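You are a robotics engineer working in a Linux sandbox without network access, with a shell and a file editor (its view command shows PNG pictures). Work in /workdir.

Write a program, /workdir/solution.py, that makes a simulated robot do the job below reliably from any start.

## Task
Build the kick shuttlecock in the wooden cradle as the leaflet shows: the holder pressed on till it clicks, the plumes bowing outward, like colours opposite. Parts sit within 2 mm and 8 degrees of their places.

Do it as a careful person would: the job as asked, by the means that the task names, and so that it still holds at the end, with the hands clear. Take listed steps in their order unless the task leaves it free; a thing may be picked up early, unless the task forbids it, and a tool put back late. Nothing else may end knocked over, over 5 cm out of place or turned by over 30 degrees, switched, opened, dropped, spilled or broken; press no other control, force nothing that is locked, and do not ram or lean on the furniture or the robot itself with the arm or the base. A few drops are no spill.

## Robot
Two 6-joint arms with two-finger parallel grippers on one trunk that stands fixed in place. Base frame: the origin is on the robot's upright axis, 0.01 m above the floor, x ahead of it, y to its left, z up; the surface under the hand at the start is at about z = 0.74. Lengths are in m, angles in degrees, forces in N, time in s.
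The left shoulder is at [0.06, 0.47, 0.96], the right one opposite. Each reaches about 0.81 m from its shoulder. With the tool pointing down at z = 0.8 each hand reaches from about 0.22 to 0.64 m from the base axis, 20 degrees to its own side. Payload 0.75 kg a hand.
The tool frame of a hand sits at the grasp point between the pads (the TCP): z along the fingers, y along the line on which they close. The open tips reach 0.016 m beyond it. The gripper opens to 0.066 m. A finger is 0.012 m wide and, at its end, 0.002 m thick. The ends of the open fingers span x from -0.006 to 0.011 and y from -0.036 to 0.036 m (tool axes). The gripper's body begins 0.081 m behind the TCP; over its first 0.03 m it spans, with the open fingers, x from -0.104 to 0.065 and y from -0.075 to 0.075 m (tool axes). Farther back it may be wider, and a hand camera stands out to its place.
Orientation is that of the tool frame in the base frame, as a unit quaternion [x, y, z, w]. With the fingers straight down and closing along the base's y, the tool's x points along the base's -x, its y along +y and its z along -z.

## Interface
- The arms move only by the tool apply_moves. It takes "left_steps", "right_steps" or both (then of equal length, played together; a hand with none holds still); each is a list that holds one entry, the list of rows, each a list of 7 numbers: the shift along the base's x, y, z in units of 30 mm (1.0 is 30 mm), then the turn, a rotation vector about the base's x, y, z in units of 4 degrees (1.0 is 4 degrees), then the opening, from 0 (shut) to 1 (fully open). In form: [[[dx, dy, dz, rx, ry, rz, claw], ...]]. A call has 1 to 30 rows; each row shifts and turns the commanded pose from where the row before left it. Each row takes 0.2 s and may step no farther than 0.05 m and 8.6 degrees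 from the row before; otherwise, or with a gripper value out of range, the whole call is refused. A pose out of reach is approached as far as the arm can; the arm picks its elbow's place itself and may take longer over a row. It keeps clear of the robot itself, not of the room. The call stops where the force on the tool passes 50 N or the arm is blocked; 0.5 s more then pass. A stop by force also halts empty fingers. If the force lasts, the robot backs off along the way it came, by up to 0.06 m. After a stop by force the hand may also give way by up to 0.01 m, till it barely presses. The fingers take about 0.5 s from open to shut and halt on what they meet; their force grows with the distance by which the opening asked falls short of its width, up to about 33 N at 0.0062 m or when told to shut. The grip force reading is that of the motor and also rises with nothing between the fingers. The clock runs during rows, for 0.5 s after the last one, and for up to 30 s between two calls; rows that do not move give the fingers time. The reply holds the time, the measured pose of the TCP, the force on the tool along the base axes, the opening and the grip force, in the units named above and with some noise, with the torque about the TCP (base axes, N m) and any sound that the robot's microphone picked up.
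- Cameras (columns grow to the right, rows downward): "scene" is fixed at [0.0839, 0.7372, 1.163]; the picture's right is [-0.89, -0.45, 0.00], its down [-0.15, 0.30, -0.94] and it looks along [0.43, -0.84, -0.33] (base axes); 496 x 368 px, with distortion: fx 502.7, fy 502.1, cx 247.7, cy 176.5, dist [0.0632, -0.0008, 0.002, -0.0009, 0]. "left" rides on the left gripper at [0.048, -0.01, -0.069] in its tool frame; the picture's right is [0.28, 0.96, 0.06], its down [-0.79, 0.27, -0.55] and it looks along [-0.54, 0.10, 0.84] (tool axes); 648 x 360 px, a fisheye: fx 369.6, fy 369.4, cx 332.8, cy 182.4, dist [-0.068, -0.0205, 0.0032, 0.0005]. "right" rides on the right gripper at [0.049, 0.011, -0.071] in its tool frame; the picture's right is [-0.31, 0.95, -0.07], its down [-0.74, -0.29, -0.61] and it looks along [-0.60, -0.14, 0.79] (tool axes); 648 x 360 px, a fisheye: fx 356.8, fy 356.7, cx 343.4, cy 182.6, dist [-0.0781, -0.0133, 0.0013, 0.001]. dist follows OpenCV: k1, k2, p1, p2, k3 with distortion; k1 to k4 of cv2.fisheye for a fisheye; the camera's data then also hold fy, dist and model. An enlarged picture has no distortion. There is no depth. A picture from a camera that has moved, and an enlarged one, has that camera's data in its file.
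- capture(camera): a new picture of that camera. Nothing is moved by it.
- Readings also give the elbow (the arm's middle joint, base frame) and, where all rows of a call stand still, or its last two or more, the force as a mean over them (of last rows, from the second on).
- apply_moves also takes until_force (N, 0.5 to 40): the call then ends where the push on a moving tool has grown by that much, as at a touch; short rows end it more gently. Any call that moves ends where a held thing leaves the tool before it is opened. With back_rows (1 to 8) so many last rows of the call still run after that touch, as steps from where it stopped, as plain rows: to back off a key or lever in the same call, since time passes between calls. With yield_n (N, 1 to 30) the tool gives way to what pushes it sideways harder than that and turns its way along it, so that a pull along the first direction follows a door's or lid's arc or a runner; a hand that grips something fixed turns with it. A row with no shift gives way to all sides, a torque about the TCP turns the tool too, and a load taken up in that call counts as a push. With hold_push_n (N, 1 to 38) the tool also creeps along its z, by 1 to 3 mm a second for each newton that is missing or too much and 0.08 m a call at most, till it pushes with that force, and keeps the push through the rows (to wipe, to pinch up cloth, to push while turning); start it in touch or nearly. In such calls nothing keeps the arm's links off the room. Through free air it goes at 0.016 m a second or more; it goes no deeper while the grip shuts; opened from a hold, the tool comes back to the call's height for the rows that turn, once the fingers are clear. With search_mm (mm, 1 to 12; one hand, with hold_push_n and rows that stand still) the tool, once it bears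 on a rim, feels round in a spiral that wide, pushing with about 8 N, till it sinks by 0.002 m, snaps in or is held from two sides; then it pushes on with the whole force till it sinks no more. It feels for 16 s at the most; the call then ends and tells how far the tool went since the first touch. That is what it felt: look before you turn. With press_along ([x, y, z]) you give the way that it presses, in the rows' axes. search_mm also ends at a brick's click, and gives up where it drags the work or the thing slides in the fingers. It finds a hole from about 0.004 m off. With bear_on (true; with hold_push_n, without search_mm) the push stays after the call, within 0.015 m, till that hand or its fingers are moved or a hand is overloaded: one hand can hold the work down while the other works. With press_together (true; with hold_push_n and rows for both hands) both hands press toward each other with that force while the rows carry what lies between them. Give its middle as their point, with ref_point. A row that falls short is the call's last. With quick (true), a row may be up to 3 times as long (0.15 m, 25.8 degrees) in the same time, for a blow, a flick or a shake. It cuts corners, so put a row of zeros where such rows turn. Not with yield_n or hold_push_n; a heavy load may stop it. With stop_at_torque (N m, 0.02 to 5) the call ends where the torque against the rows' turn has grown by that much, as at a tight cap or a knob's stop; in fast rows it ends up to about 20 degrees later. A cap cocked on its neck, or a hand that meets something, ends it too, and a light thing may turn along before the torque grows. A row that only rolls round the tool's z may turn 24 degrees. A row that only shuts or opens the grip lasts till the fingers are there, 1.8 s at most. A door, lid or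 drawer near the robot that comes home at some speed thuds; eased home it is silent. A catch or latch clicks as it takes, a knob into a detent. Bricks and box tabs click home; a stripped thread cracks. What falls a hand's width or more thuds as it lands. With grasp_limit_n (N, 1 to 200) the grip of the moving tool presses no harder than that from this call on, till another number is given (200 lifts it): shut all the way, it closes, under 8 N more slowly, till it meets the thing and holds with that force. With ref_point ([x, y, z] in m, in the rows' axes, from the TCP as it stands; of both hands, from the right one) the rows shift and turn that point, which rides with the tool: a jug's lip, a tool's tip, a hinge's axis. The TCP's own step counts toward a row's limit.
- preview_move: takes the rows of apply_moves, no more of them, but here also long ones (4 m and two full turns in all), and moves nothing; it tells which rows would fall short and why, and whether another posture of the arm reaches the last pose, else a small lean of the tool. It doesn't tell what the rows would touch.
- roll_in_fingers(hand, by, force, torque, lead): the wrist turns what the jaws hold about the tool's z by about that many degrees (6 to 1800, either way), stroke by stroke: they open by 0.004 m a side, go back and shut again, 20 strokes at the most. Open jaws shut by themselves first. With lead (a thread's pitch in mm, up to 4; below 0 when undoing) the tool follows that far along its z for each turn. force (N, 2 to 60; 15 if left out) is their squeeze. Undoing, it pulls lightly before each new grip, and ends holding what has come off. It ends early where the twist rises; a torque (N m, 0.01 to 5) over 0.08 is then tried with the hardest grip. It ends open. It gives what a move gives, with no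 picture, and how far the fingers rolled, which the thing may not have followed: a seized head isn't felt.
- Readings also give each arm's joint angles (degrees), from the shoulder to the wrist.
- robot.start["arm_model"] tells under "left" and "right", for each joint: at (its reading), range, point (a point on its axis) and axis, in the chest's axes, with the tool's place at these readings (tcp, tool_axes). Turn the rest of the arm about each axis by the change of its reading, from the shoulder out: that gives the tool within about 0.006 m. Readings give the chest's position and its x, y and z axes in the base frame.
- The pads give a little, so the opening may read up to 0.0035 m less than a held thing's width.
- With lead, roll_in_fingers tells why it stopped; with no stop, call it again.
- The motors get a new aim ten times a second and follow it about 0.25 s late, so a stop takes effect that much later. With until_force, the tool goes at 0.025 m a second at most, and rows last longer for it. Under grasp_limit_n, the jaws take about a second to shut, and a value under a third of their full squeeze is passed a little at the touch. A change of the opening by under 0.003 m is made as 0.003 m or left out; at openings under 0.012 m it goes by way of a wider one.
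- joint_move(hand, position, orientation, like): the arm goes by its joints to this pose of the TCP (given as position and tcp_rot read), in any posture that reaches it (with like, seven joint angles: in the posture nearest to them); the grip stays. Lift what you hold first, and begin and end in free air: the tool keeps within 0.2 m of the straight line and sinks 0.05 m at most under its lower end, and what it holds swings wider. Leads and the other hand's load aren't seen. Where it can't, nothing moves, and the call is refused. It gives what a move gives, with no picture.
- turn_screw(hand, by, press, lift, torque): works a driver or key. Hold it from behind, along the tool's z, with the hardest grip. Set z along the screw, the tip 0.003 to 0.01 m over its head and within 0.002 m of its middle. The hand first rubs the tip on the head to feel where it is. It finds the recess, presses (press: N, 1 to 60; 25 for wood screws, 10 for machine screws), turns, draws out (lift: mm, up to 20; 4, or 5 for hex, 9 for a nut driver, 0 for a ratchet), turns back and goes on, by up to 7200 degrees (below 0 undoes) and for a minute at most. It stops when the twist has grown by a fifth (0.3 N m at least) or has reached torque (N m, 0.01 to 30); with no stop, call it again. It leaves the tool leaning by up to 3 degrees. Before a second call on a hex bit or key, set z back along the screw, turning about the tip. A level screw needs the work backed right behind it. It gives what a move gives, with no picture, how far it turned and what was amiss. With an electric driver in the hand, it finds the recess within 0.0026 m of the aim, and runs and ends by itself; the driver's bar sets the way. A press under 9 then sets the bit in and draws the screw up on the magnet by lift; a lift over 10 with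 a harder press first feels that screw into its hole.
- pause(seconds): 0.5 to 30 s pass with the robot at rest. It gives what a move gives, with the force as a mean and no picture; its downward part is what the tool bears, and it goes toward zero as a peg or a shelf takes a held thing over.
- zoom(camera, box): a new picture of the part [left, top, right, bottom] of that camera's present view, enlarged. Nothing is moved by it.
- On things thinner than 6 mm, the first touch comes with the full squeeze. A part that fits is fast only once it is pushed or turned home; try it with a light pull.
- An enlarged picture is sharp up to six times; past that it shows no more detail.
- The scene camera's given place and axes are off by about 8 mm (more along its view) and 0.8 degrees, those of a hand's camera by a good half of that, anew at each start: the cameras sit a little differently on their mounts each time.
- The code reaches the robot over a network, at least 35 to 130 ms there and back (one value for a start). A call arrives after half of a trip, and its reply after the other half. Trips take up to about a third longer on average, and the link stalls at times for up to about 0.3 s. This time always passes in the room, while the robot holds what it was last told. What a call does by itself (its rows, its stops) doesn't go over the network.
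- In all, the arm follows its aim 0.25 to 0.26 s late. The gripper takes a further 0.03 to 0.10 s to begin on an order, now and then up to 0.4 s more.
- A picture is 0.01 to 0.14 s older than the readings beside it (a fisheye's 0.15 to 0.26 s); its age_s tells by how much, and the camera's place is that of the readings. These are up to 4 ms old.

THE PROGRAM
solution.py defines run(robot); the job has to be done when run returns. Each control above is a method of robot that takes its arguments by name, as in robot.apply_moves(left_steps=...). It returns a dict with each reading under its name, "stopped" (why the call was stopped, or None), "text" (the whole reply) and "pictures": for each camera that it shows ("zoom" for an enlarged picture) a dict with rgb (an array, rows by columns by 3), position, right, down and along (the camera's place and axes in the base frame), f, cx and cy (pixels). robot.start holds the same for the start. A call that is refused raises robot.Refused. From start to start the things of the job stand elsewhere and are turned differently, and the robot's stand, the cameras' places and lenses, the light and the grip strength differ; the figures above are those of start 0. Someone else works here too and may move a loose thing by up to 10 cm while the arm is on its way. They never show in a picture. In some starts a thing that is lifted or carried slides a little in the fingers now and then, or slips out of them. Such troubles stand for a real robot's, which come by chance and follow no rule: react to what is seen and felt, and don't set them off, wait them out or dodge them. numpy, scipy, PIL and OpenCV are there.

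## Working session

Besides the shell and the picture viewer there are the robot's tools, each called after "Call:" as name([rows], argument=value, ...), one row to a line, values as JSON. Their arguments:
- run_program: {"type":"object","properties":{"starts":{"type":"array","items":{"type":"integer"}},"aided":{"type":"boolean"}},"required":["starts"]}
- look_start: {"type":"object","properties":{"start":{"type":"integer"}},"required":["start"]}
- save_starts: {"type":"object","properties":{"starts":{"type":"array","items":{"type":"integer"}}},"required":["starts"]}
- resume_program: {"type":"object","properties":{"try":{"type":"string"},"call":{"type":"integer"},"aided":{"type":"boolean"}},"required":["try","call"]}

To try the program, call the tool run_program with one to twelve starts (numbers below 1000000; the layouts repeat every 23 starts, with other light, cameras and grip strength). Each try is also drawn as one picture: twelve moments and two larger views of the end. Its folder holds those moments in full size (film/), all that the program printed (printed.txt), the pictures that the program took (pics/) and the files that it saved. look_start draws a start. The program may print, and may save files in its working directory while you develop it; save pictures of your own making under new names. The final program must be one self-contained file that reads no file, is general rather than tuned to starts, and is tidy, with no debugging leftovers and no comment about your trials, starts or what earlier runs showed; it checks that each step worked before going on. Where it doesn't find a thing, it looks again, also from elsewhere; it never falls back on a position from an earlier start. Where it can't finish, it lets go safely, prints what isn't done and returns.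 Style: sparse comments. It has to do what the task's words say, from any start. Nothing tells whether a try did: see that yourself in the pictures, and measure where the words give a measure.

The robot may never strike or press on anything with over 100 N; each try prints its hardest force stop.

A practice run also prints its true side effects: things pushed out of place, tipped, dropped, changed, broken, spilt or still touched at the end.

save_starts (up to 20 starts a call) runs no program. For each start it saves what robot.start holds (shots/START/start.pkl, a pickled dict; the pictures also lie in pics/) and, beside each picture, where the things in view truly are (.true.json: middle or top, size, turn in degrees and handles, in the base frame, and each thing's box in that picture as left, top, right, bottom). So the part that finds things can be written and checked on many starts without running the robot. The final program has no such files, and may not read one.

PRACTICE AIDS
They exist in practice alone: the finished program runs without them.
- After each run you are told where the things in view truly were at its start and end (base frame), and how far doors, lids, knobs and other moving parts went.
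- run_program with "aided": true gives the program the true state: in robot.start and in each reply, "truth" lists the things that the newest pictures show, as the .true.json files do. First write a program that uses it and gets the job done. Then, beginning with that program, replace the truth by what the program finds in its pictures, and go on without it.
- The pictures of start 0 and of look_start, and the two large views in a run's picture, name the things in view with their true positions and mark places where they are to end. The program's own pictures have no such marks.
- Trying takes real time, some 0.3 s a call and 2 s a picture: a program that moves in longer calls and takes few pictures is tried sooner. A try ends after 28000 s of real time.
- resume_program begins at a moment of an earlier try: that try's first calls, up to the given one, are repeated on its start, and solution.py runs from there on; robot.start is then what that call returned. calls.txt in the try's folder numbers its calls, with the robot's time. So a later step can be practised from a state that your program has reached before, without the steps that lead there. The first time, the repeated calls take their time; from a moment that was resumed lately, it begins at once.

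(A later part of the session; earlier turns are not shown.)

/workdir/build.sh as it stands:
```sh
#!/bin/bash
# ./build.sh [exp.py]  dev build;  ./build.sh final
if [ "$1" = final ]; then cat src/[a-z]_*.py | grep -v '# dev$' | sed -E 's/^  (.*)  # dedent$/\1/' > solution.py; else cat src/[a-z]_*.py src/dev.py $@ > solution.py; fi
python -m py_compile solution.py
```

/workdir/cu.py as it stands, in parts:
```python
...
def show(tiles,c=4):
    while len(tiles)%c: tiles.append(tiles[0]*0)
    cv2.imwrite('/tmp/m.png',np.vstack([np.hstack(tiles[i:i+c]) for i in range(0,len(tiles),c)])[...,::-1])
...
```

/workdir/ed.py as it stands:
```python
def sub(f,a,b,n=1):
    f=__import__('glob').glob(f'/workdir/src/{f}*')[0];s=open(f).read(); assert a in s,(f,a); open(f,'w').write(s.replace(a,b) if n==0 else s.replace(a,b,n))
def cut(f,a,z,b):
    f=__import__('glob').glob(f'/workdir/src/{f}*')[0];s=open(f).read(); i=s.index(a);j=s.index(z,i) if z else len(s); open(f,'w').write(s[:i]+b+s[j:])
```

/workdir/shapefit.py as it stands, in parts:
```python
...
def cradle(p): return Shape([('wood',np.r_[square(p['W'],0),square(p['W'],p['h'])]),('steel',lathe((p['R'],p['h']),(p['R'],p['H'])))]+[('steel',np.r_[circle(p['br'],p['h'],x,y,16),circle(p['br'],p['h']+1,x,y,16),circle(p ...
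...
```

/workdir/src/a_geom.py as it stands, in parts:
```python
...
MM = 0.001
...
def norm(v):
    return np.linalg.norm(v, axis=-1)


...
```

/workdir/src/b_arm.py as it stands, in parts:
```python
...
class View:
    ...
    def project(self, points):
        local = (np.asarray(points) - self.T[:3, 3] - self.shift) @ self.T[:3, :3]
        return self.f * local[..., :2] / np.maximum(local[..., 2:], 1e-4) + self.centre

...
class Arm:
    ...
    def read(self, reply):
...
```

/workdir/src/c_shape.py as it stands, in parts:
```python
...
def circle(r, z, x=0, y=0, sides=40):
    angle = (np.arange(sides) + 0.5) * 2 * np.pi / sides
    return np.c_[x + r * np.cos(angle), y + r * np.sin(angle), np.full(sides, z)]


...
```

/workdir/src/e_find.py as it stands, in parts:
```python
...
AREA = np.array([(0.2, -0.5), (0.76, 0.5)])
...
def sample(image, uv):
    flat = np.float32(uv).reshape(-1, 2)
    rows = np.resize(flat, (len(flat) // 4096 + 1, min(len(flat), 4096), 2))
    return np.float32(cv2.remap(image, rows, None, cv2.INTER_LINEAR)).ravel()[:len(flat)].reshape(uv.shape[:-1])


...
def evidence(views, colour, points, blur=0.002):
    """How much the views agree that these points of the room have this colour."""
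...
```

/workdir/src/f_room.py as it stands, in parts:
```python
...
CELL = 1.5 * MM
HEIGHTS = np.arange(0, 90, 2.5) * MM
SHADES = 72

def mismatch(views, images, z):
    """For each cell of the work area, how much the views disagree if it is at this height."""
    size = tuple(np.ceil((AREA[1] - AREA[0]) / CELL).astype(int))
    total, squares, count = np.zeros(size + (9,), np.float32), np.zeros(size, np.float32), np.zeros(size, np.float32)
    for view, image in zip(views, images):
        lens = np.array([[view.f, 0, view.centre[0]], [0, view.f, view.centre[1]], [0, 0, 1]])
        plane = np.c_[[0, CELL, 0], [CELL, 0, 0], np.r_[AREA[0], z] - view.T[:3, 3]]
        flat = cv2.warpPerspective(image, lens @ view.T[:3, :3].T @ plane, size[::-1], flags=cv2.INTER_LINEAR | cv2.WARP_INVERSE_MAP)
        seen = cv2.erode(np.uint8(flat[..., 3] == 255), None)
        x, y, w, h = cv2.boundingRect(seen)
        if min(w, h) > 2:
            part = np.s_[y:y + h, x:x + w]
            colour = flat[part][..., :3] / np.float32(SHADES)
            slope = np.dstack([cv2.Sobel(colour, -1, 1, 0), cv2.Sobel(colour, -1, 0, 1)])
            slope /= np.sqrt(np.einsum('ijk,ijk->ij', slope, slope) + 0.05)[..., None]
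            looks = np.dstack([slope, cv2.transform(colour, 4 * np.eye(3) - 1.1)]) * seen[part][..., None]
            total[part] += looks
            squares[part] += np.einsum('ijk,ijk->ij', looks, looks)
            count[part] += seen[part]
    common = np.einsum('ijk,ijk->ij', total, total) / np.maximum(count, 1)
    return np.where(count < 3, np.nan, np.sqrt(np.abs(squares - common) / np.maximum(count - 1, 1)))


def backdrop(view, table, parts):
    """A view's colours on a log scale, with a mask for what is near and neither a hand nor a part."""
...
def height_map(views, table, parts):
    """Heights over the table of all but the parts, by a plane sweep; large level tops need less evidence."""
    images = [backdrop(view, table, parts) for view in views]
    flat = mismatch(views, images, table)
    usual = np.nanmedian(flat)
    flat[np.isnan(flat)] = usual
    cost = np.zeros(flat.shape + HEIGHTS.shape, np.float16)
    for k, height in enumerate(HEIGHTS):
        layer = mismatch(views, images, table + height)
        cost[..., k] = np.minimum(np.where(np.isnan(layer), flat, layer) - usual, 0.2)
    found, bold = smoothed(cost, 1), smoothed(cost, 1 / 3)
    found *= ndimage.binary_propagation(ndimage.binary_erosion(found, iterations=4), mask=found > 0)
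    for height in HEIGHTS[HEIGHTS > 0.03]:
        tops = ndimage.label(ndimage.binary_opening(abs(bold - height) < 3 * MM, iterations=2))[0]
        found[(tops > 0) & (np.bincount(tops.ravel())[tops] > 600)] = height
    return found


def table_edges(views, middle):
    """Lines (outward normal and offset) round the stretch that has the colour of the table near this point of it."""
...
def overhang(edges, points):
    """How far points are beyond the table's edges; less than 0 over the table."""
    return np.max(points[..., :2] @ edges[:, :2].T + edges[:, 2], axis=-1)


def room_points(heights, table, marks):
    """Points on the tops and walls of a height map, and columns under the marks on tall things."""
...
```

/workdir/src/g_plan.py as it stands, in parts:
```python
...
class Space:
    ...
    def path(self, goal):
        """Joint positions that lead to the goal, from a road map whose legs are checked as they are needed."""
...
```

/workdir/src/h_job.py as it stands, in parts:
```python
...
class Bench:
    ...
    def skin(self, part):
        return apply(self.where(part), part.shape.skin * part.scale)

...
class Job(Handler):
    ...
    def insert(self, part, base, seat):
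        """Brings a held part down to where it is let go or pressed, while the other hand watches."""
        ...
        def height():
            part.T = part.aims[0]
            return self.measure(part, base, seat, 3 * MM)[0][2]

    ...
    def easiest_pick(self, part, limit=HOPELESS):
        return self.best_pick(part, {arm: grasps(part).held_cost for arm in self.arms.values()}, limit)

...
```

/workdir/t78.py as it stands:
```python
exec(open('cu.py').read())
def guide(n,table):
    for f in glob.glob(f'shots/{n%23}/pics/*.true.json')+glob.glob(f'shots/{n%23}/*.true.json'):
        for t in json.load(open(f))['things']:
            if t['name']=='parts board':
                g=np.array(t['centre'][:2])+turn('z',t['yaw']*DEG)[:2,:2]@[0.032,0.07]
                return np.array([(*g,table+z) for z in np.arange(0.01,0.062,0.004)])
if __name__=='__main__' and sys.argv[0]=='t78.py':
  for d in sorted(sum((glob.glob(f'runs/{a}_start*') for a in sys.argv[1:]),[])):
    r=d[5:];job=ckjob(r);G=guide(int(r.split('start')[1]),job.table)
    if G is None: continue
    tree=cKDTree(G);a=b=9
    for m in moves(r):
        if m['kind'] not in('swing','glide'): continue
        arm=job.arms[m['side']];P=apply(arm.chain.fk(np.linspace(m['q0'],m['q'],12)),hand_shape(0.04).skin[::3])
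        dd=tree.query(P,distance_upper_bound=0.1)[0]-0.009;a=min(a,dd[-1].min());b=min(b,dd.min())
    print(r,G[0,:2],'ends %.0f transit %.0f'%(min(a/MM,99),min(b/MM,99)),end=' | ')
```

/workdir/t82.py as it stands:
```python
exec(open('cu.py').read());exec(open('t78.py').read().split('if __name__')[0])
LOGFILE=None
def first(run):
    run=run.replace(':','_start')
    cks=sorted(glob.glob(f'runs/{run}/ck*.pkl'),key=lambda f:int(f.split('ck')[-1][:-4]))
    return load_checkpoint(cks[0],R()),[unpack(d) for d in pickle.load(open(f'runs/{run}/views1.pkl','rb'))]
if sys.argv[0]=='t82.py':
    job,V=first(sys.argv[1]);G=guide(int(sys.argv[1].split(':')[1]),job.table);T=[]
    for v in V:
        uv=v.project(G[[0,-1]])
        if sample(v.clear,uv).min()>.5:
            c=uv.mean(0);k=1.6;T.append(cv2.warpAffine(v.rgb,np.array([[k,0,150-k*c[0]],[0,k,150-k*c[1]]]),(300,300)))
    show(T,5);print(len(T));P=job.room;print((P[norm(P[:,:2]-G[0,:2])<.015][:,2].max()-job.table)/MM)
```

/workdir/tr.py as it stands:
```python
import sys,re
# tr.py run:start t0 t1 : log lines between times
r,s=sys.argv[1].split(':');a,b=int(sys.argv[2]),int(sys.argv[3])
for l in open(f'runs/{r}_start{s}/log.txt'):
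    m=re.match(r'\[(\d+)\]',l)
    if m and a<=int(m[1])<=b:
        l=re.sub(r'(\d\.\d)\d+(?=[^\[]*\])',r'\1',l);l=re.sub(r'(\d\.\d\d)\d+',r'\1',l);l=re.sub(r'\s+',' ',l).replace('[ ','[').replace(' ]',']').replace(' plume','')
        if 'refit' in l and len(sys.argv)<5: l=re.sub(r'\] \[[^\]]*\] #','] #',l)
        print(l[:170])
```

View /tmp/m.png

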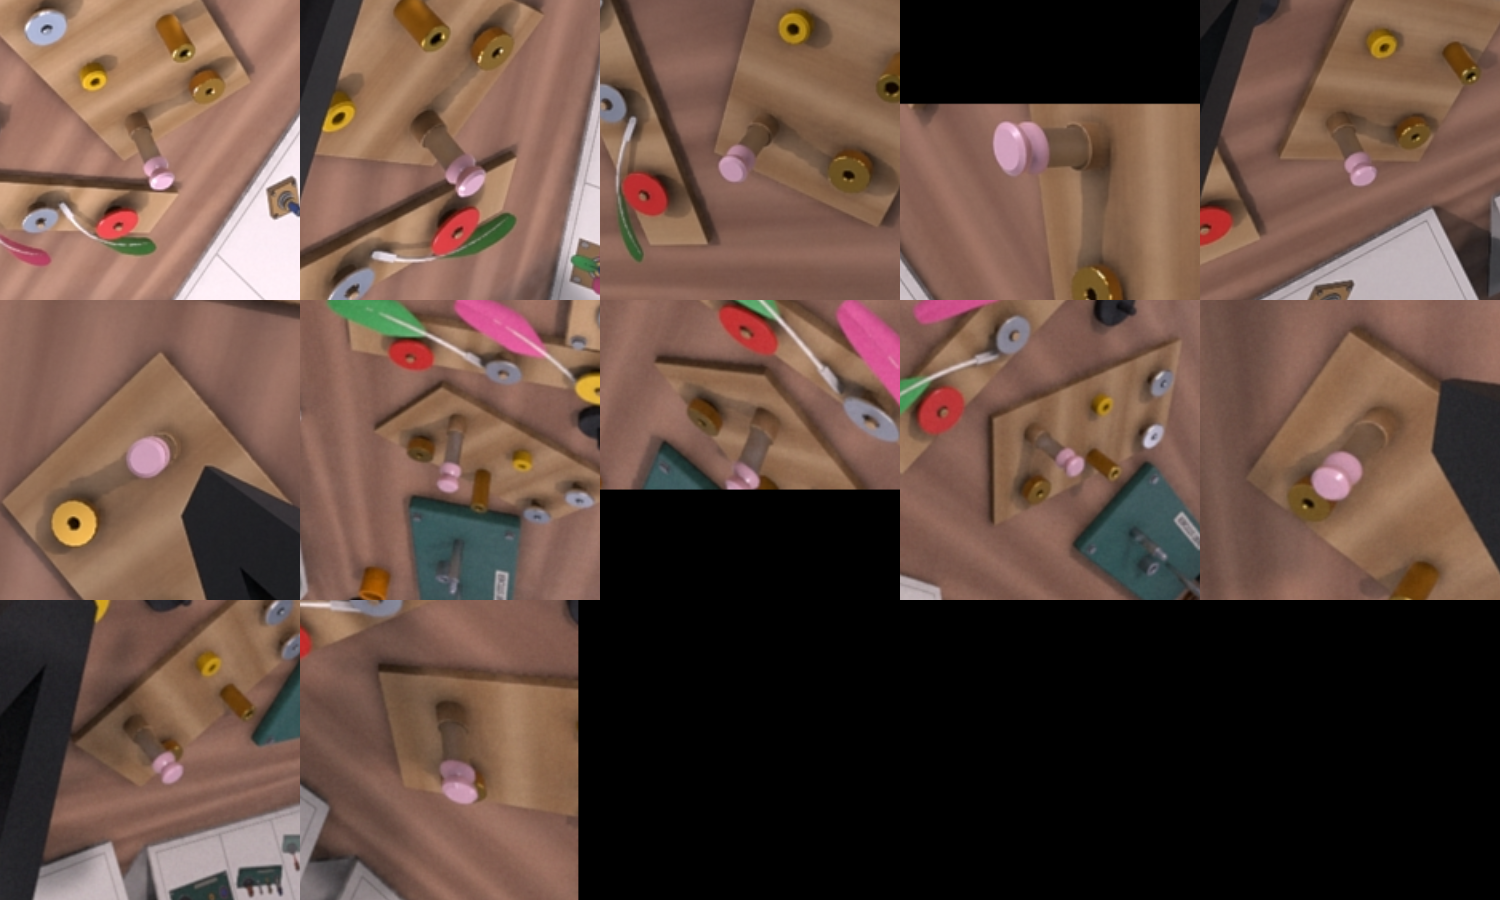

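```bash
cd /workdir && cat > t83.py <<'EOF'
exec(open('t82.py').read())
def layers(views, images, z, cell):
    size = tuple(np.ceil((AREA[1] - AREA[0]) / cell).astype(int))
    for view, image in zip(views, images):
        lens = np.array([[view.f, 0, view.centre[0]], [0, view.f, view.centre[1]], [0, 0, 1]])
        plane = np.c_[[0, cell, 0], [cell, 0, 0], np.r_[AREA[0], z] - view.T[:3, 3]]
        yield cv2.warpPerspective(image, lens @ view.T[:3, :3].T @ plane, size[::-1], flags=cv2.INTER_LINEAR | cv2.WARP_INVERSE_MAP)
def salience(views,images,z):
    total=squares=count=0
    for flat in layers(views,images,z,2*CELL):
        seen=np.float32(flat[...,3:]==255);colour=flat[...,:3]*seen/SHADES
        spot=(colour-cv2.blur(colour,(11,11))/(cv2.blur(seen,(11,11))[...,None]+1e-6))*seen
        spot/=norm(spot)[...,None]+0.1
        total,count=total+spot,count+seen[...,0]
    return norm(cv2.blur(total/(count[...,None]+3),(3,3)))
T=[]
for run in sys.argv[1:]:
    job,V=first(run);G=guide(int(run.split(':')[1]),job.table);t=time.time()
    images=[backdrop(v,job.table,[p for p in job.parts if p.T is not None]) for v in V]
    H=HEIGHTS[::2];S=np.dstack([salience(V,images,job.table+h) for h in H])
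    pk=np.argwhere((S==ndimage.maximum_filter(S,(7,7,7)))&(S>.3)&(H>.03));out=[]
    tree=cKDTree(job.room)
    for i,j,k in pk:
        p=np.r_[AREA[0]+2*CELL*np.array([i,j]),job.table+H[k]]
        if tree.query(p)[0]>.012: out.append((S[i,j,k],'G' if G is not None and norm(G[0,:2]-p[:2])<.015 else '',p))
    out.sort(key=lambda o:-o[0])
    print(run,'%.0fs'%(time.time()-t),None if G is None else G[0,:2],' | '.join('%.2f%s (%.2f %.2f %.0f)'%(s,g,p[0],p[1],(p[2]-job.table)/MM) for s,g,p in out[:7]),len(out),flush=True)
    L=np.array(list(layers(V,images,job.table,2*CELL)));w=L[...,3:]==255;o=np.uint8((L[...,:3]*w).sum(0)/w.sum(0).clip(1))
    for s,g,p in out: cv2.circle(o,tuple(int(x) for x in ((p[:2]-AREA[0])/2/CELL)[::-1]),4,(255,0,0) if s>.38 else (0,0,255))
    T.append(o)
show(T,4)
EOF
OMP_NUM_THREADS=1 python t83.py 051:73 051:46 051:79 051:82 051:67 051:66 051:68 051:57 051:51 051:233 050:56 050:50
```

```text
051:73 2s [0.58 0.09] 0.64G (0.57 0.09 50) | 0.58 (0.64 0.33 50) | 0.53 (0.72 -0.18 35) | 0.53 (0.72 -0.22 45) | 0.50 (0.70 0.01 75) | 0.50 (0.69 -0.01 85) | 0.46 (0.26 -0.19 60) 260
051:46 2s [0.68 0.17] 0.54G (0.68 0.17 65) | 0.50 (0.59 0.37 55) | 0.49 (0.72 -0.15 50) | 0.47 (0.76 -0.14 35) | 0.46 (0.70 -0.27 65) | 0.45 (0.76 0.06 45) | 0.45 (0.71 -0.20 85) 234
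051:79 2s [0.65 0.25] 0.52 (0.51 0.45 55) | 0.48 (0.66 0.43 85) | 0.47 (0.46 -0.18 85) | 0.47 (0.76 0.06 45) | 0.45 (0.76 0.08 40) | 0.45 (0.60 0.15 40) | 0.45 (0.75 0.35 70) 286
051:82 2s [0.68 0.31] 0.51 (0.60 0.47 50) | 0.49 (0.61 0.40 35) | 0.48 (0.76 -0.10 45) | 0.47 (0.76 0.43 60) | 0.47 (0.65 0.38 45) | 0.47 (0.57 0.39 40) | 0.46 (0.51 0.22 60) 280
051:67 2s None 0.57 (0.70 -0.03 70) | 0.55 (0.68 0.18 55) | 0.45 (0.76 0.42 55) | 0.45 (0.67 0.08 45) | 0.44 (0.67 0.10 60) | 0.44 (0.50 0.01 70) | 0.44 (0.74 0.41 55) 277
051:66 2s None 0.48 (0.67 0.11 65) | 0.47 (0.76 -0.11 75) | 0.47 (0.63 0.12 60) | 0.45 (0.70 0.23 50) | 0.44 (0.69 0.10 40) | 0.43 (0.64 0.14 40) | 0.42 (0.70 0.07 55) 255
051:68 2s None 0.54 (0.66 0.23 50) | 0.45 (0.66 -0.30 85) | 0.44 (0.63 0.38 50) | 0.44 (0.63 0.35 50) | 0.43 (0.57 0.19 65) | 0.43 (0.74 0.11 55) | 0.43 (0.76 0.12 55) 302
051:57 2s None 0.55 (0.76 0.36 40) | 0.47 (0.64 0.35 35) | 0.46 (0.58 0.43 35) | 0.45 (0.54 -0.15 50) | 0.45 (0.74 0.35 60) | 0.44 (0.62 -0.15 60) | 0.44 (0.57 -0.15 45) 196
051:51 2s None 0.49 (0.73 0.10 85) | 0.49 (0.49 -0.19 70) | 0.47 (0.74 0.09 75) | 0.47 (0.76 0.09 45) | 0.45 (0.49 -0.15 75) | 0.45 (0.47 -0.14 80) | 0.45 (0.63 0.47 50) 281
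051:233 2s None 0.50 (0.72 0.23 50) | 0.50 (0.21 -0.17 65) | 0.49 (0.75 -0.15 40) | 0.46 (0.43 -0.15 35) | 0.46 (0.20 -0.18 60) | 0.44 (0.71 0.49 45) | 0.44 (0.72 0.50 55) 248
050:56 2s [0.65 0.25] 0.55 (0.51 0.45 55) | 0.48 (0.58 -0.41 60) | 0.45 (0.47 0.17 60) | 0.45 (0.54 -0.15 55) | 0.45 (0.55 -0.21 55) | 0.44 (0.56 -0.24 65) | 0.44 (0.76 0.06 45) 300
050:50 2s [0.58 0.09] 0.56 (0.64 0.33 50) | 0.49 (0.58 0.17 35) | 0.47 (0.70 -0.03 75) | 0.46 (0.41 -0.24 70) | 0.45 (0.20 -0.10 85) | 0.44 (0.76 0.33 70) | 0.44 (0.73 -0.03 70) 243
```

View /tmp/m.png

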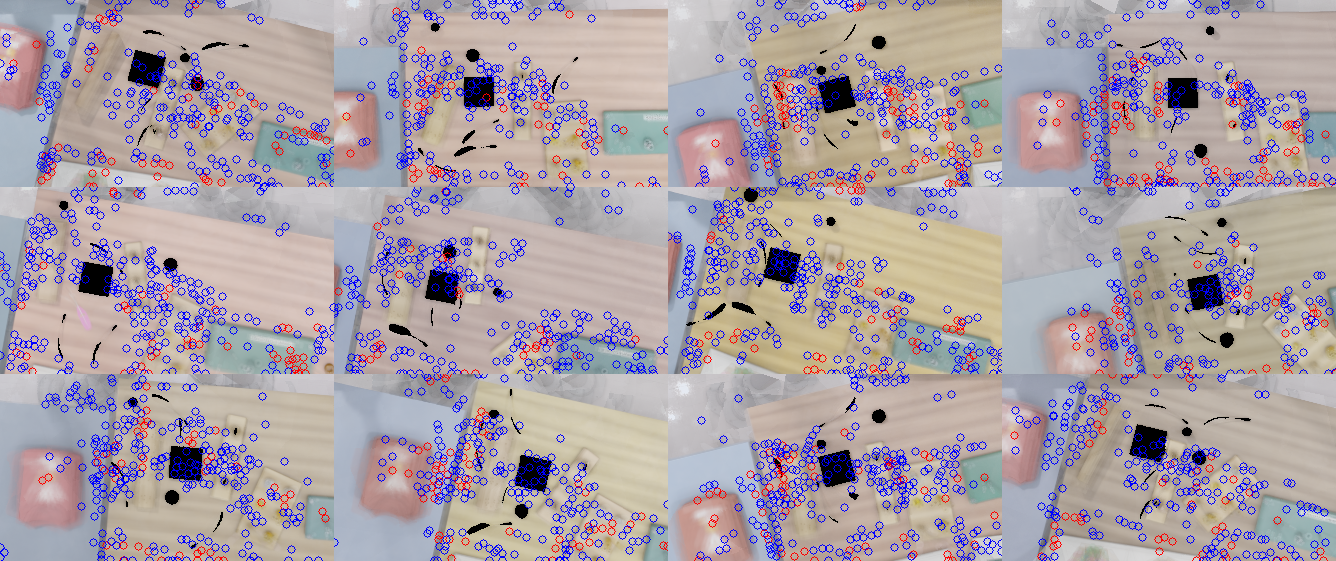

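```bash
cd /workdir && python - <<'EOF'
s=open('t83.py').read()
i=s.index('def salience');j=s.index('T=[]')
s=s[:i]+'''def salience(views,images,z):
    total=squares=count=0
    for flat in layers(views,images,z,2*CELL):
        seen=np.float32(flat[...,3:]==255);colour=cv2.transform(flat[...,:3]*seen/SHADES,4*np.eye(3)-1.2)
        total,squares,count=total+colour,squares+colour**2,count+seen
    mean=total/np.maximum(count,1);spread=np.sqrt(np.sum(squares-mean*total+.02,-1)/np.maximum(count[...,0]-3,.01))
    around=cv2.blur(total,(13,13))/(cv2.blur(count,(13,13))[...,None]+1e-6)
    return cv2.blur(norm(mean-around)/spread,(2,2))
'''+s[j:]
s=s.replace('(S>.3)','(S>.7)').replace('s>.38','s>1').replace('(7,7,7)','(7,7,9)')
open('t83.py','w').write(s)
EOF
OMP_NUM_THREADS=1 python t83.py 051:73 051:46 051:79 051:82 051:67 051:66 051:68 051:57 051:51 051:233 050:56 050:50
```

```text
051:73 1s [0.58 0.09] 8.30 (0.76 0.47 35) | 6.65 (0.73 -0.20 50) | 6.42G (0.58 0.09 60) | 5.70 (0.71 -0.24 40) | 4.30 (0.64 0.33 50) | 3.60 (0.76 0.45 45) | 3.55 (0.65 0.34 45) 120
051:46 1s [0.68 0.17] 4.65G (0.68 0.17 50) | 4.14 (0.66 -0.45 55) | 4.04 (0.66 -0.43 65) | 3.53 (0.59 0.37 55) | 3.26 (0.51 -0.34 70) | 3.22 (0.64 -0.41 85) | 3.04 (0.61 -0.38 70) 114
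051:79 1s [0.65 0.25] 4.16 (0.51 0.45 55) | 4.00 (0.53 -0.33 80) | 3.74 (0.76 0.09 35) | 3.37 (0.76 0.07 45) | 3.08 (0.53 0.41 40) | 3.01 (0.67 -0.45 55) | 2.87 (0.52 0.42 85) 143
051:82 1s [0.68 0.31] 4.49 (0.60 0.47 55) | 3.70 (0.63 -0.39 75) | 3.22 (0.63 -0.31 75) | 3.09 (0.62 -0.38 85) | 3.08 (0.49 -0.42 85) | 3.07 (0.62 -0.31 85) | 3.06 (0.51 -0.43 75) 110
051:67 1s None 5.83 (0.70 -0.03 55) | 3.85 (0.70 0.26 35) | 3.33 (0.74 0.37 35) | 3.15 (0.72 0.39 80) | 2.95 (0.76 -0.05 65) | 2.43 (0.70 0.37 65) | 2.35 (0.68 0.18 55) 124
051:66 1s None 3.10 (0.68 0.07 45) | 2.79 (0.71 0.07 55) | 2.22 (0.69 0.10 40) | 1.93 (0.71 0.24 50) | 1.72 (0.48 -0.44 85) | 1.68 (0.65 0.42 55) | 1.67 (0.70 0.23 50) 83
051:68 1s None 3.84 (0.76 -0.10 40) | 3.78 (0.55 -0.40 55) | 3.04 (0.66 0.40 85) | 2.75 (0.69 0.35 70) | 2.74 (0.60 -0.37 70) | 2.68 (0.66 0.23 50) | 2.57 (0.71 0.41 45) 183
051:57 1s None 2.23 (0.76 -0.03 40) | 2.03 (0.60 -0.33 70) | 2.03 (0.71 -0.13 70) | 2.03 (0.75 0.06 85) | 1.87 (0.72 -0.03 60) | 1.87 (0.76 0.08 80) | 1.86 (0.65 0.47 50) 97
051:51 1s None 3.47 (0.60 -0.39 85) | 3.12 (0.60 -0.31 70) | 2.95 (0.62 0.42 35) | 2.69 (0.76 0.09 45) | 2.53 (0.51 -0.36 85) | 2.34 (0.65 0.45 60) | 2.26 (0.76 0.03 55) 130
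051:233 1s None 4.59 (0.72 0.23 50) | 4.41 (0.76 -0.06 40) | 4.20 (0.58 -0.35 55) | 3.82 (0.59 -0.29 55) | 3.27 (0.72 0.45 45) | 2.70 (0.67 0.31 45) | 2.44 (0.72 -0.09 50) 127
050:56 1s [0.65 0.25] 4.57 (0.51 0.45 55) | 3.91 (0.56 -0.40 55) | 3.55 (0.58 -0.40 60) | 2.98 (0.53 -0.36 80) | 2.59 (0.74 -0.40 55) | 2.51 (0.51 -0.30 70) | 2.35 (0.52 0.42 80) 124
050:50 1s [0.58 0.09] 4.40 (0.64 0.33 50) | 2.33 (0.64 0.29 45) | 2.06 (0.66 0.41 80) | 1.86 (0.65 0.37 55) | 1.81 (0.70 -0.03 75) | 1.77 (0.58 -0.36 40) | 1.73 (0.62 0.35 75) 104
```

View /tmp/m.png

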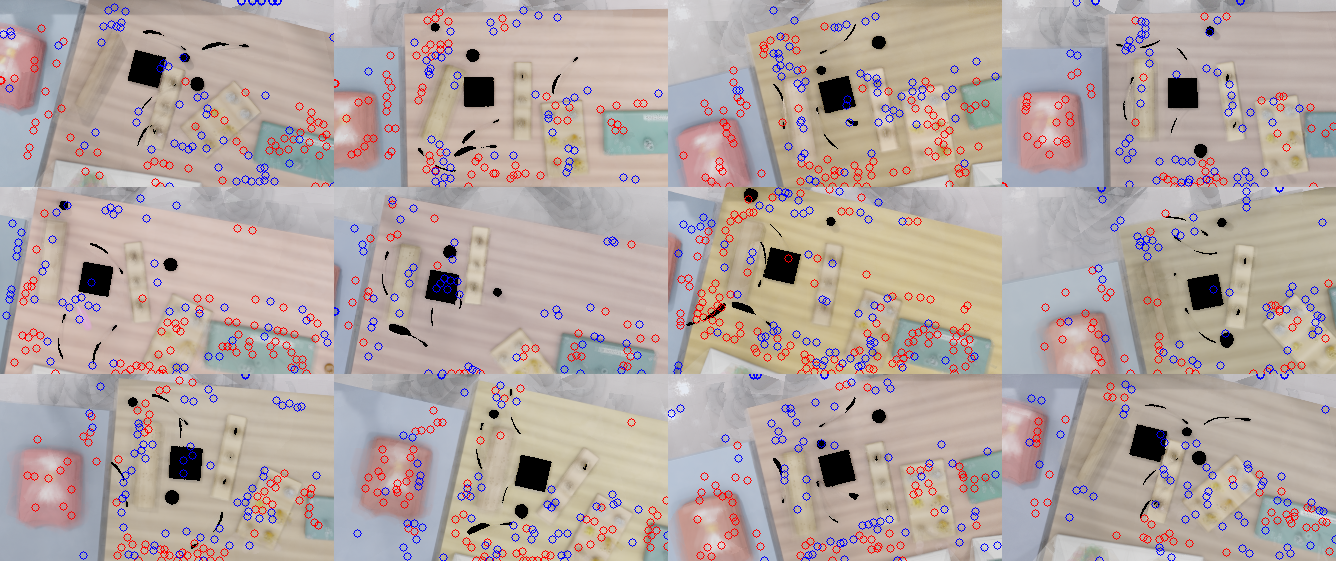

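```bash
cd /workdir && cat > /tmp/t.py <<'EOF'
exec(open('t82.py').read())
T=[]
for run in sys.argv[1:]:
    job,V=first(run);G=guide(int(run.split(':')[1]),job.table);t=[]
    for v in V:
        uv=v.project(G[[0,-1]])
        if sample(v.clear,uv).min()>.5:
            c=uv.mean(0);k=1.3;t.append(cv2.warpAffine(v.rgb,np.array([[k,0,70-k*c[0]],[0,k,70-k*c[1]]]),(140,140)))
    P=job.room;P=P[norm(P[:,:2]-G[0,:2])<.015];print(run,len(t),(P[:,2].max(initial=job.table)-job.table)/MM)
    T+=(t+[t[0]*0]*11)[:11]
show(T,11)
EOF
OMP_NUM_THREADS=1 PYTHONPATH=. python /tmp/t.py 050:50 050:56 051:79 051:82 051:46
```

```text
Traceback (most recent call last):
  File "/tmp/t.py", line 1, in <module>
    exec(open('t82.py').read())
    ~~~~^^^^^^^^^^^^^^^^^^^^^^^
  File "<string>", line 1, in <module>
  File "<string>", line 1, in <module>
  File "<string>", line 3, in <module>
  File "/workdir/src/a_geom.py", line 4, in <module>
    import cv2
ModuleNotFoundError: No module named 'cv2'
```

View /tmp/m.png

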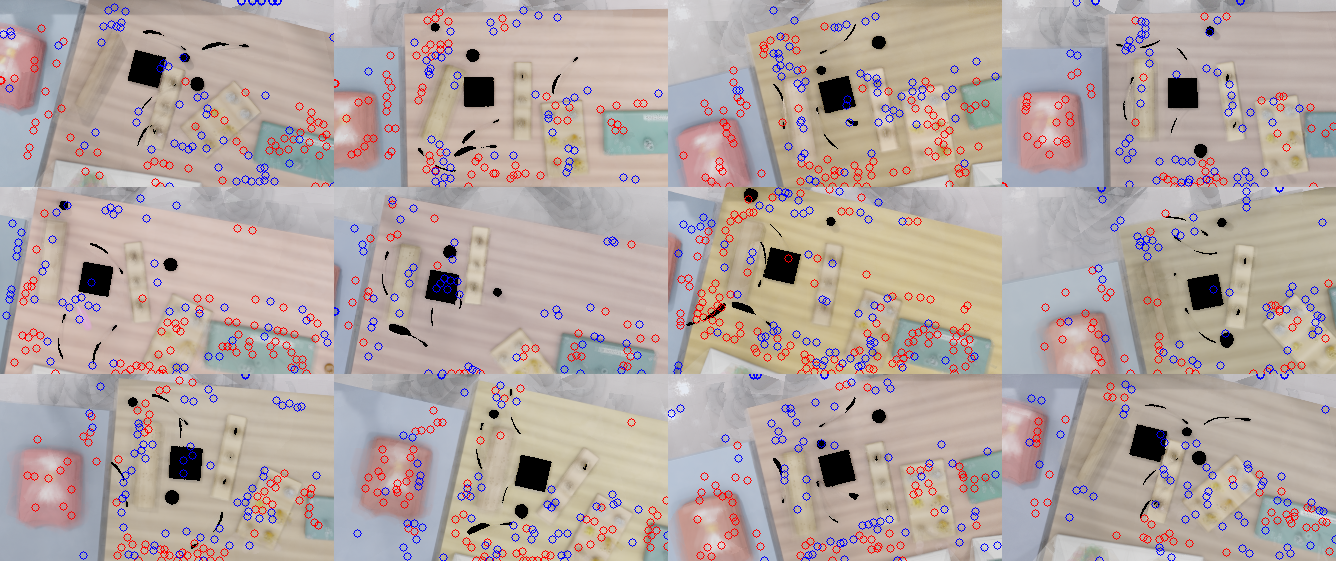

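```bash
cd /workdir && cp /tmp/t.py t84.py && OMP_NUM_THREADS=1 python t84.py 050:50 050:56 051:79 051:82 051:46
```

```text
050:50 10 62.5
050:56 10 72.50000000000001
051:79 10 70.00000000000006
051:82 12 67.5
051:46 12 7.499999999999951
```

View /tmp/m.png

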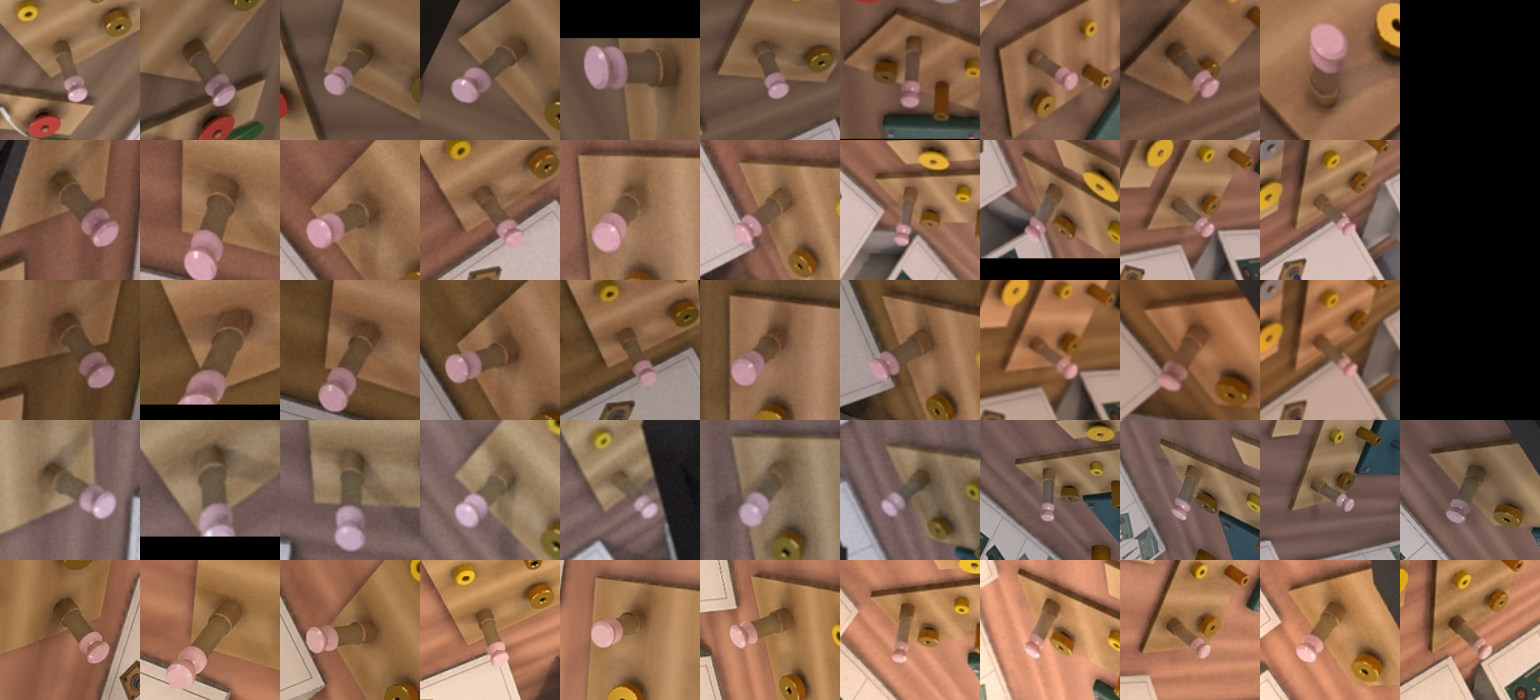

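```bash
cd /workdir && python - <<'EOF'
s=open('t83.py').read()
j=s.index('T=[]')
s=s[:j]+'''
for run in sys.argv[1:]:
    job,V=first(run);G=guide(int(run.split(':')[1]),job.table)
    images=[backdrop(v,job.table,[p for p in job.parts if p.T is not None]) for v in V]
    H=HEIGHTS[::2];S=np.dstack([salience(V,images,job.table+h) for h in H]);E=table_edges(V,job.cradle.T[:3,3])
    pk=np.argwhere((S==ndimage.maximum_filter(S,(7,7,9)))&(S>2)&(H>.03));out=[];g=0
    tree=cKDTree(job.room);parts=cKDTree(np.concatenate([job.skin(p)[:,:2] for p in job.parts if p.T is not None]))
    for i,j,k in pk:
        p=np.r_[AREA[0]+2*CELL*np.array([i,j]),job.table+H[k]];d=parts.query(p[:2])[0]
        if G is not None and norm(G[0,:2]-p[:2])<.015: g=max(g,S[i,j,k]);top=H[(S[i-3:i+4,j-3:j+4]>2.5).any((0,1))].max(initial=0)
        elif tree.query(p)[0]>.015 and d<.13: out.append((S[i,j,k],'' if overhang(E,p)<0 else 'off',p,d))
    out.sort(key=lambda o:-o[0])
    print(run,'-' if G is None else 'G %.1f top %.0f'%(g,top/MM if g else 0),' | '.join('%.1f%s (%.2f %.2f %.0f d%.0f)'%(s,g,p[0],p[1],(p[2]-job.table)/MM,d/MM) for s,g,p,d in out[:5] if s>2.5),flush=True)
'''
open('t85.py','w').write(s)
EOF
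(OMP_NUM_THREADS=1 python t85.py $(ls -d runs/051_* runs/041_* | sed 's/runs.//;s/_start/:/') > /tmp/a.txt & OMP_NUM_THREADS=1 python t85.py $(ls -d runs/050_* runs/045_* | sed 's/runs.//;s/_start/:/') > /tmp/b.txt; wait); cat /tmp/a.txt /tmp/b.txt
```

```text
041:20 - 
041:21 - 
041:22 - 
041:26 - 4.9 (0.76 -0.06 40 d91) | 2.5 (0.76 -0.07 40 d84)
041:27 G 8.7 top 65 
041:33 G 6.5 top 75 3.0off (0.50 -0.29 80 d107)
041:34 - 
041:36 G 8.8 top 75 3.8 (0.76 0.13 50 d95) | 2.8 (0.76 0.07 55 d93) | 2.7 (0.76 0.05 60 d100) | 2.6 (0.76 0.02 60 d113)
041:40 G 8.8 top 65 
041:41 G 7.3 top 85 2.7 (0.71 -0.00 65 d110)
051:233 - 4.4 (0.76 -0.06 40 d90)
051:46 G 4.6 top 65 
051:51 - 2.7 (0.76 0.09 45 d42)
051:57 - 
051:66 - 
051:67 - 
051:68 - 3.8 (0.55 -0.40 55 d30) | 2.7 (0.60 -0.37 70 d10)
051:73 G 6.4 top 65 
051:79 G 6.1 top 75 3.4 (0.76 0.07 45 d130)
051:82 G 3.6 top 65 
045:23 G 5.0 top 70 
045:24 G 6.3 top 70 
045:25 G 2.8 top 60 
045:28 - 6.9 (0.65 0.25 65 d89) | 3.4 (0.76 0.03 55 d61) | 3.4 (0.76 0.06 50 d40) | 3.1 (0.76 0.08 50 d38) | 3.1 (0.76 0.16 35 d82)
045:29 G 0.0 top 0 3.9 (0.76 0.15 40 d64) | 3.5 (0.76 0.14 45 d59) | 3.0 (0.74 0.23 35 d99) | 2.8 (0.76 0.11 55 d50) | 2.8 (0.76 0.10 65 d45)
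045:30 G 5.9 top 65 4.0 (0.76 -0.09 40 d87)
045:31 - 
045:32 - 3.4off (0.63 -0.31 55 d114) | 3.1off (0.54 -0.31 80 d125) | 2.7 (0.76 -0.12 50 d58)
045:35 G 4.7 top 70 
045:49 - 4.7 (0.76 -0.06 40 d84)
050:210 - 3.2off (0.31 -0.13 85 d82) | 3.1 (0.73 0.01 65 d87) | 2.9 (0.76 0.08 50 d120)
050:50 G 7.4 top 65 
050:56 G 4.2 top 75 2.5off (0.51 -0.30 70 d120)
050:59 G 4.9 top 75 
050:60 - 
050:61 G 8.4 top 75 2.8 (0.65 -0.40 80 d0) | 2.7 (0.63 -0.41 50 d19)
050:62 - 
050:63 G 5.2 top 65 
050:64 G 6.9 top 80 2.7 (0.71 0.00 75 d106)
050:65 G 6.4 top 65 
```

```bash
cd /workdir && cat > /tmp/e.py <<'EOF'
from ed import *
cut('f_', "def mismatch(views, images, z):", "        seen = cv2.erode(np.uint8(flat", '''def cells(cell):
    return tuple(np.ceil((AREA[1] - AREA[0]) / cell).astype(int))


def flattened(views, images, z, cell):
    """Each picture as a map of the work area, as if all were at this height."""
    for view, image in zip(views, images):
        lens = np.array([[view.f, 0, view.centre[0]], [0, view.f, view.centre[1]], [0, 0, 1]])
        warp = lens @ view.T[:3, :3].T @ np.c_[[0, cell, 0], [cell, 0, 0], np.r_[AREA[0], z] - view.T[:3, 3]]
        yield cv2.warpPerspective(image, warp, cells(cell)[::-1], flags=cv2.INTER_LINEAR | cv2.WARP_INVERSE_MAP)


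def prominence(views, images, z):
    """For every other cell, how clearly the views show a small patch of one colour at this height."""
    total = squares = count = 0
    for flat in flattened(views, images, z, 2 * CELL):
        seen = np.float32(flat[..., 3:] == 255)
        colour = cv2.transform(flat[..., :3] * seen / SHADES, 4 * np.eye(3) - 1.2)
        total, squares, count = total + colour, squares + colour ** 2, count + seen
    mean, around = total / np.maximum(count, 1), cv2.blur(total, (13, 13)) / (cv2.blur(count, (13, 13))[..., None] + 1e-6)
    variance = np.sum(squares - mean * total + 0.02, axis=-1) / np.maximum(count[..., 0] - 3, 0.01)
    return cv2.blur(norm(mean - around) / np.sqrt(variance), (2, 2))


def mismatch(views, images, z):
    """For each cell of the work area, how much the views disagree if it is at this height."""
    total, squares, count = (np.zeros(cells(CELL) + depth, np.float32) for depth in ((9,), (), ()))
    for flat in flattened(views, images, z, CELL):
''')
sub('f_', '''by a plane sweep; large level tops need less evidence."""''', '''by a plane sweep; large level tops and the heads of posts are sought apart."""''')
sub('f_', '''> 600)] = height
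''', '''> 600)] = height
    heads = np.dstack([prominence(views, images, table + height) for height in HEIGHTS[::2]])
    for i, j, k in 2 * np.argwhere((heads >= ndimage.maximum_filter(heads, (7, 7, 9)).clip(4)) & (HEIGHTS[::2] > 0.04)):
        found = np.maximum(found, cv2.circle(np.zeros(found.shape), (int(j), int(i)), 6, HEIGHTS[k] + 0.01, -1))
''')
EOF
python - <<'EOF'
import sys;sys.path.insert(0,'/workdir');exec(open('/tmp/e.py').read())
EOF
./build.sh; cat > t86.py <<'EOF'
exec(open('t82.py').read())
import resource
for run in sys.argv[1:]:
    job,V=first(run);G=guide(int(run.split(':')[1]),job.table);t=time.time()
    P=room_points(height_map(V,job.table,[p for p in job.parts if p.T is not None]),job.table,job.marks)
    print(run,len(job.room),len(P),(P[norm(P[:,:2]-G[0,:2])<.015][:,2].max()-job.table)/MM,time.time()-t,resource.getrusage(0).ru_maxrss//1024)
    for room in job.room,P:
        job.room=room;print([(round(job.easiest_pick(p)[0],1)) for p in job.plumes])
EOF
OMP_NUM_THREADS=1 python t86.py 051:73 051:46
```

```text
051:73 43225 45074 69.99999999999994 7.947416305541992 299
[np.float64(0.5), np.float64(2.3), np.float64(0.5), np.float64(3.3)]
[np.float64(0.5), np.float64(2.3), np.float64(0.5), np.float64(3.8)]
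051:46 34959 36470 59.99999999999994 7.792863368988037 313
[np.float64(11.1), np.float64(1.1), np.float64(0.4), np.float64(1.0)]
[np.float64(11.1), np.float64(1.1), np.float64(0.4), np.float64(1.0)]
```

```bash
cd /workdir && python tr.py 051:82 790 1060; echo; python tr.py 051:233 1005 1075
```

```text
[795] close red disc 0.77 166 [0.7 0.0 1.0 0.3 -0.1 0.] #32 
[797] close red disc 0.79 166 [0.9 0.1 0.7 0.5 -0.1 0.] #33 
[800] close red disc 0.75 166 [0.7 0.0 0.4 0.5 -0.1 0.] #34 
[804] close red disc 0.76 166 [0.7 -0.1 0.2 0.6 -0.1 0.] #35 
[810] refit red disc 0.82 147 0 [] #36 
[810] hold 34.0 [-0.3 -0. 0.1 0.3 -0.4 -0.1] pinch [0.4 1.5 1.3] 
[810] direct or taken 0.15 4.77 
[810] CHECKPOINT 249 held red disc 
[828] refit red disc 0.80 257 0 [0.7 0.8] #37 
[828] off [-1.5 0.9 38.3 -0.5 -0.0 0.0] [-6. 5.9 0.4] [0.6 1.9 2.] 
[828] insert red disc left 0.15 [46.0 45.3 67.0 -0.8 49.3 2.8] [28.8 43.3 94.2 98.6 50.5 90.0] 
[833] refit red disc 0.80 259 0 [0.7 0.8] #38 
[833] off [0.9 0.7 21.5 1.1 0.3 0.7] [0. 0.9 -1.1] [0.5 1.9 1.9] 
[849] refit red disc 0.76 356 0 [0.6 0.8] #39 
[849] off [0.6 0.9 21.6 0.6 0.1 0.7] [0. 0.9 -1.1] [0.6 1.8 1.8] 
[853] refit red disc 0.78 352 0 [0.6 0.8] #40 
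[853] off [0.0 0.1 16.0 0.1 -0.3 0.7] [-4.5 5.8 1.1] [0.5 1.9 2.0] 
[861] refit red disc 0.86 295 9 [0.6 0.7] #41 
[861] off [-0.1 0.1 10.2 -18.3 31.5 -141.0] 
[861] TROUBLE the red disc is not in its place build>mount>release 
[928] stack #42 
[928] steel washer 0.62 79.18 [-0.2 0.3 0.0 -0.4 -0.2 0.0] 
[929] feather holder [0.7] 
[934] red disc [0.8 0.1 0.1 0.1 0.1 0.1] 
[934] yellow disc [0.8] 
[935] pink [0.7 0.7] 
[936] green [0.8 0.7] 
[944] CHECKPOINT 322 survey 3 of 24 views 
[951] direct [0.3 0.5] 
[952] pick red disc left 1.48 0.04 [0. 0. 1.4] [0.2 0.0 -0.9] [50.1 55.8 52.1 -13.4 65.2 -152.8] 
[967] close red disc 0.87 164 [-0.7 -0.7 2.3 -1.3 -0.4 0.3] #43 
[970] close red disc 0.86 163 [-0.5 -0.7 1.9 -1.4 -0.3 0.4] #44 
[972] close red disc 0.86 162 [-0.4 -0.6 1.9 -1.5 -0.4 0.4] #45 
[975] close red disc 0.85 162 [-0.4 -0.7 1.8 -1.5 -0.5 0.3] #46 
[981] refit red disc 0.84 136 0 [] #47 
[981] hold 33.2 [0.2 -0.0 0.5 -0.9 0.7 -0.7] pinch [-0.8 0.3 2.8] 
[981] direct or taken 0.23 4.89 
[981] CHECKPOINT 342 held red disc 
[1005] refit red disc 0.81 283 0 [0.6 0.7] #48 
[1005] off [-0.1 -4.0 34.8 7.3 0.0 -0.3] [-0.4 0.6 1.7] [-4.7 2.1 5.4] 
[1005] insert red disc left 0.23 [35.7 44.1 76.6 44.6 43.1 98.2] [29.0 44.3 81.9 69.8 53.7 -68.7] 
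[1009] refit red disc 0.80 274 0 [0.6 0.8] #49 
[1009] off [-0.5 0.1 22.0 0.3 0.0 0.3] [-1. -0.3 2.2] [-4.5 2.4 5.3] 
[1009] path right 15 -0.0 [20. 20.] 
[1025] refit red disc 0.81 394 0 [0.6 0.8] #50 
[1025] off [-0.2 0.3 21.8 0.6 -0.1 0.3] [-1. -0.3 2.2] [-4.4 2.1 5.3] 
[1029] refit red disc 0.81 396 0 [0.6 0.8] #51 
[1029] off [-0.2 0.1 16.0 0.5 -0.0 0.8] [0. 0.9 1.8] [-4.6 2.1 5.3] 
[1033] refit red disc 0.8 297 0 [0.7 0.6] #52 
[1033] off [-0.4 0.2 0.1 -1.2 -0.2 0.] 
[1033] CHECKPOINT 365 done red disc 
[1035] direct [0.3 0.6] 
[1035] pick yellow disc left 0.79 0.04 [0. -0. 1.4] [0.1 -0.0 -0.9] [28.2 50.7 64.2 1.3 55.4 -0.7] 
[1045] close yellow disc 0.83 166 [-0.1 -0.0 0.8 -0.0 -0.6 0.] #53 
[1047] close yellow disc 0.82 166 [-0.5 0.0 0.7 0.1 0.2 0.] #54 
[1049] close yellow disc 0.79 166 [-0.4 0.4 0.7 -0.0 0.6 0.] #55 
[1052] close yellow disc 0.79 166 [-0.3 -0.0 0.6 -0.0 0.6 0.] #56 
[1057] refit yellow disc 0.81 145 0 [] #57 
[1057] hold 33.8 [-0.6 -0.0 0.2 0.0 -0.4 -0.] pinch [-0.0 0.0 1.8] 
[1057] direct or taken 0.35 4.87 
[1057] CHECKPOINT 383 held yellow disc 

[1013] refit red disc 0.74 249 0 [0.5 0.7] #44 
[1013] off [-0.2 0.1 23.0 0.4 0.1 0.1] [-5.1 4.3 1.7] [-1.3 0.2 2.4] 
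[1034] refit red disc 0.62 371 17 [0.5 0.8] #45 
[1034] off [-0.5 -0.3 23.8 -0.0 0.2 0.1] [-5.1 4.3 1.7] [-1.3 0.8 1.9] 
[1060] refit red disc 0.63 370 13 [0.5 0.7] #46 
[1060] off [0.1 -0.0 16.4 -0.4 -1.1 0.3] [-3.6 3.4 0.3] [-1.6 0.8 2.0] 
[1071] refit red disc 0.84 300 2 [0.6 0.8] #47 
[1071] off [-0.1 0.1 10.8 19.0 19.9 -3.5] 
[1071] TROUBLE the red disc is not in its place build>mount>release 
```

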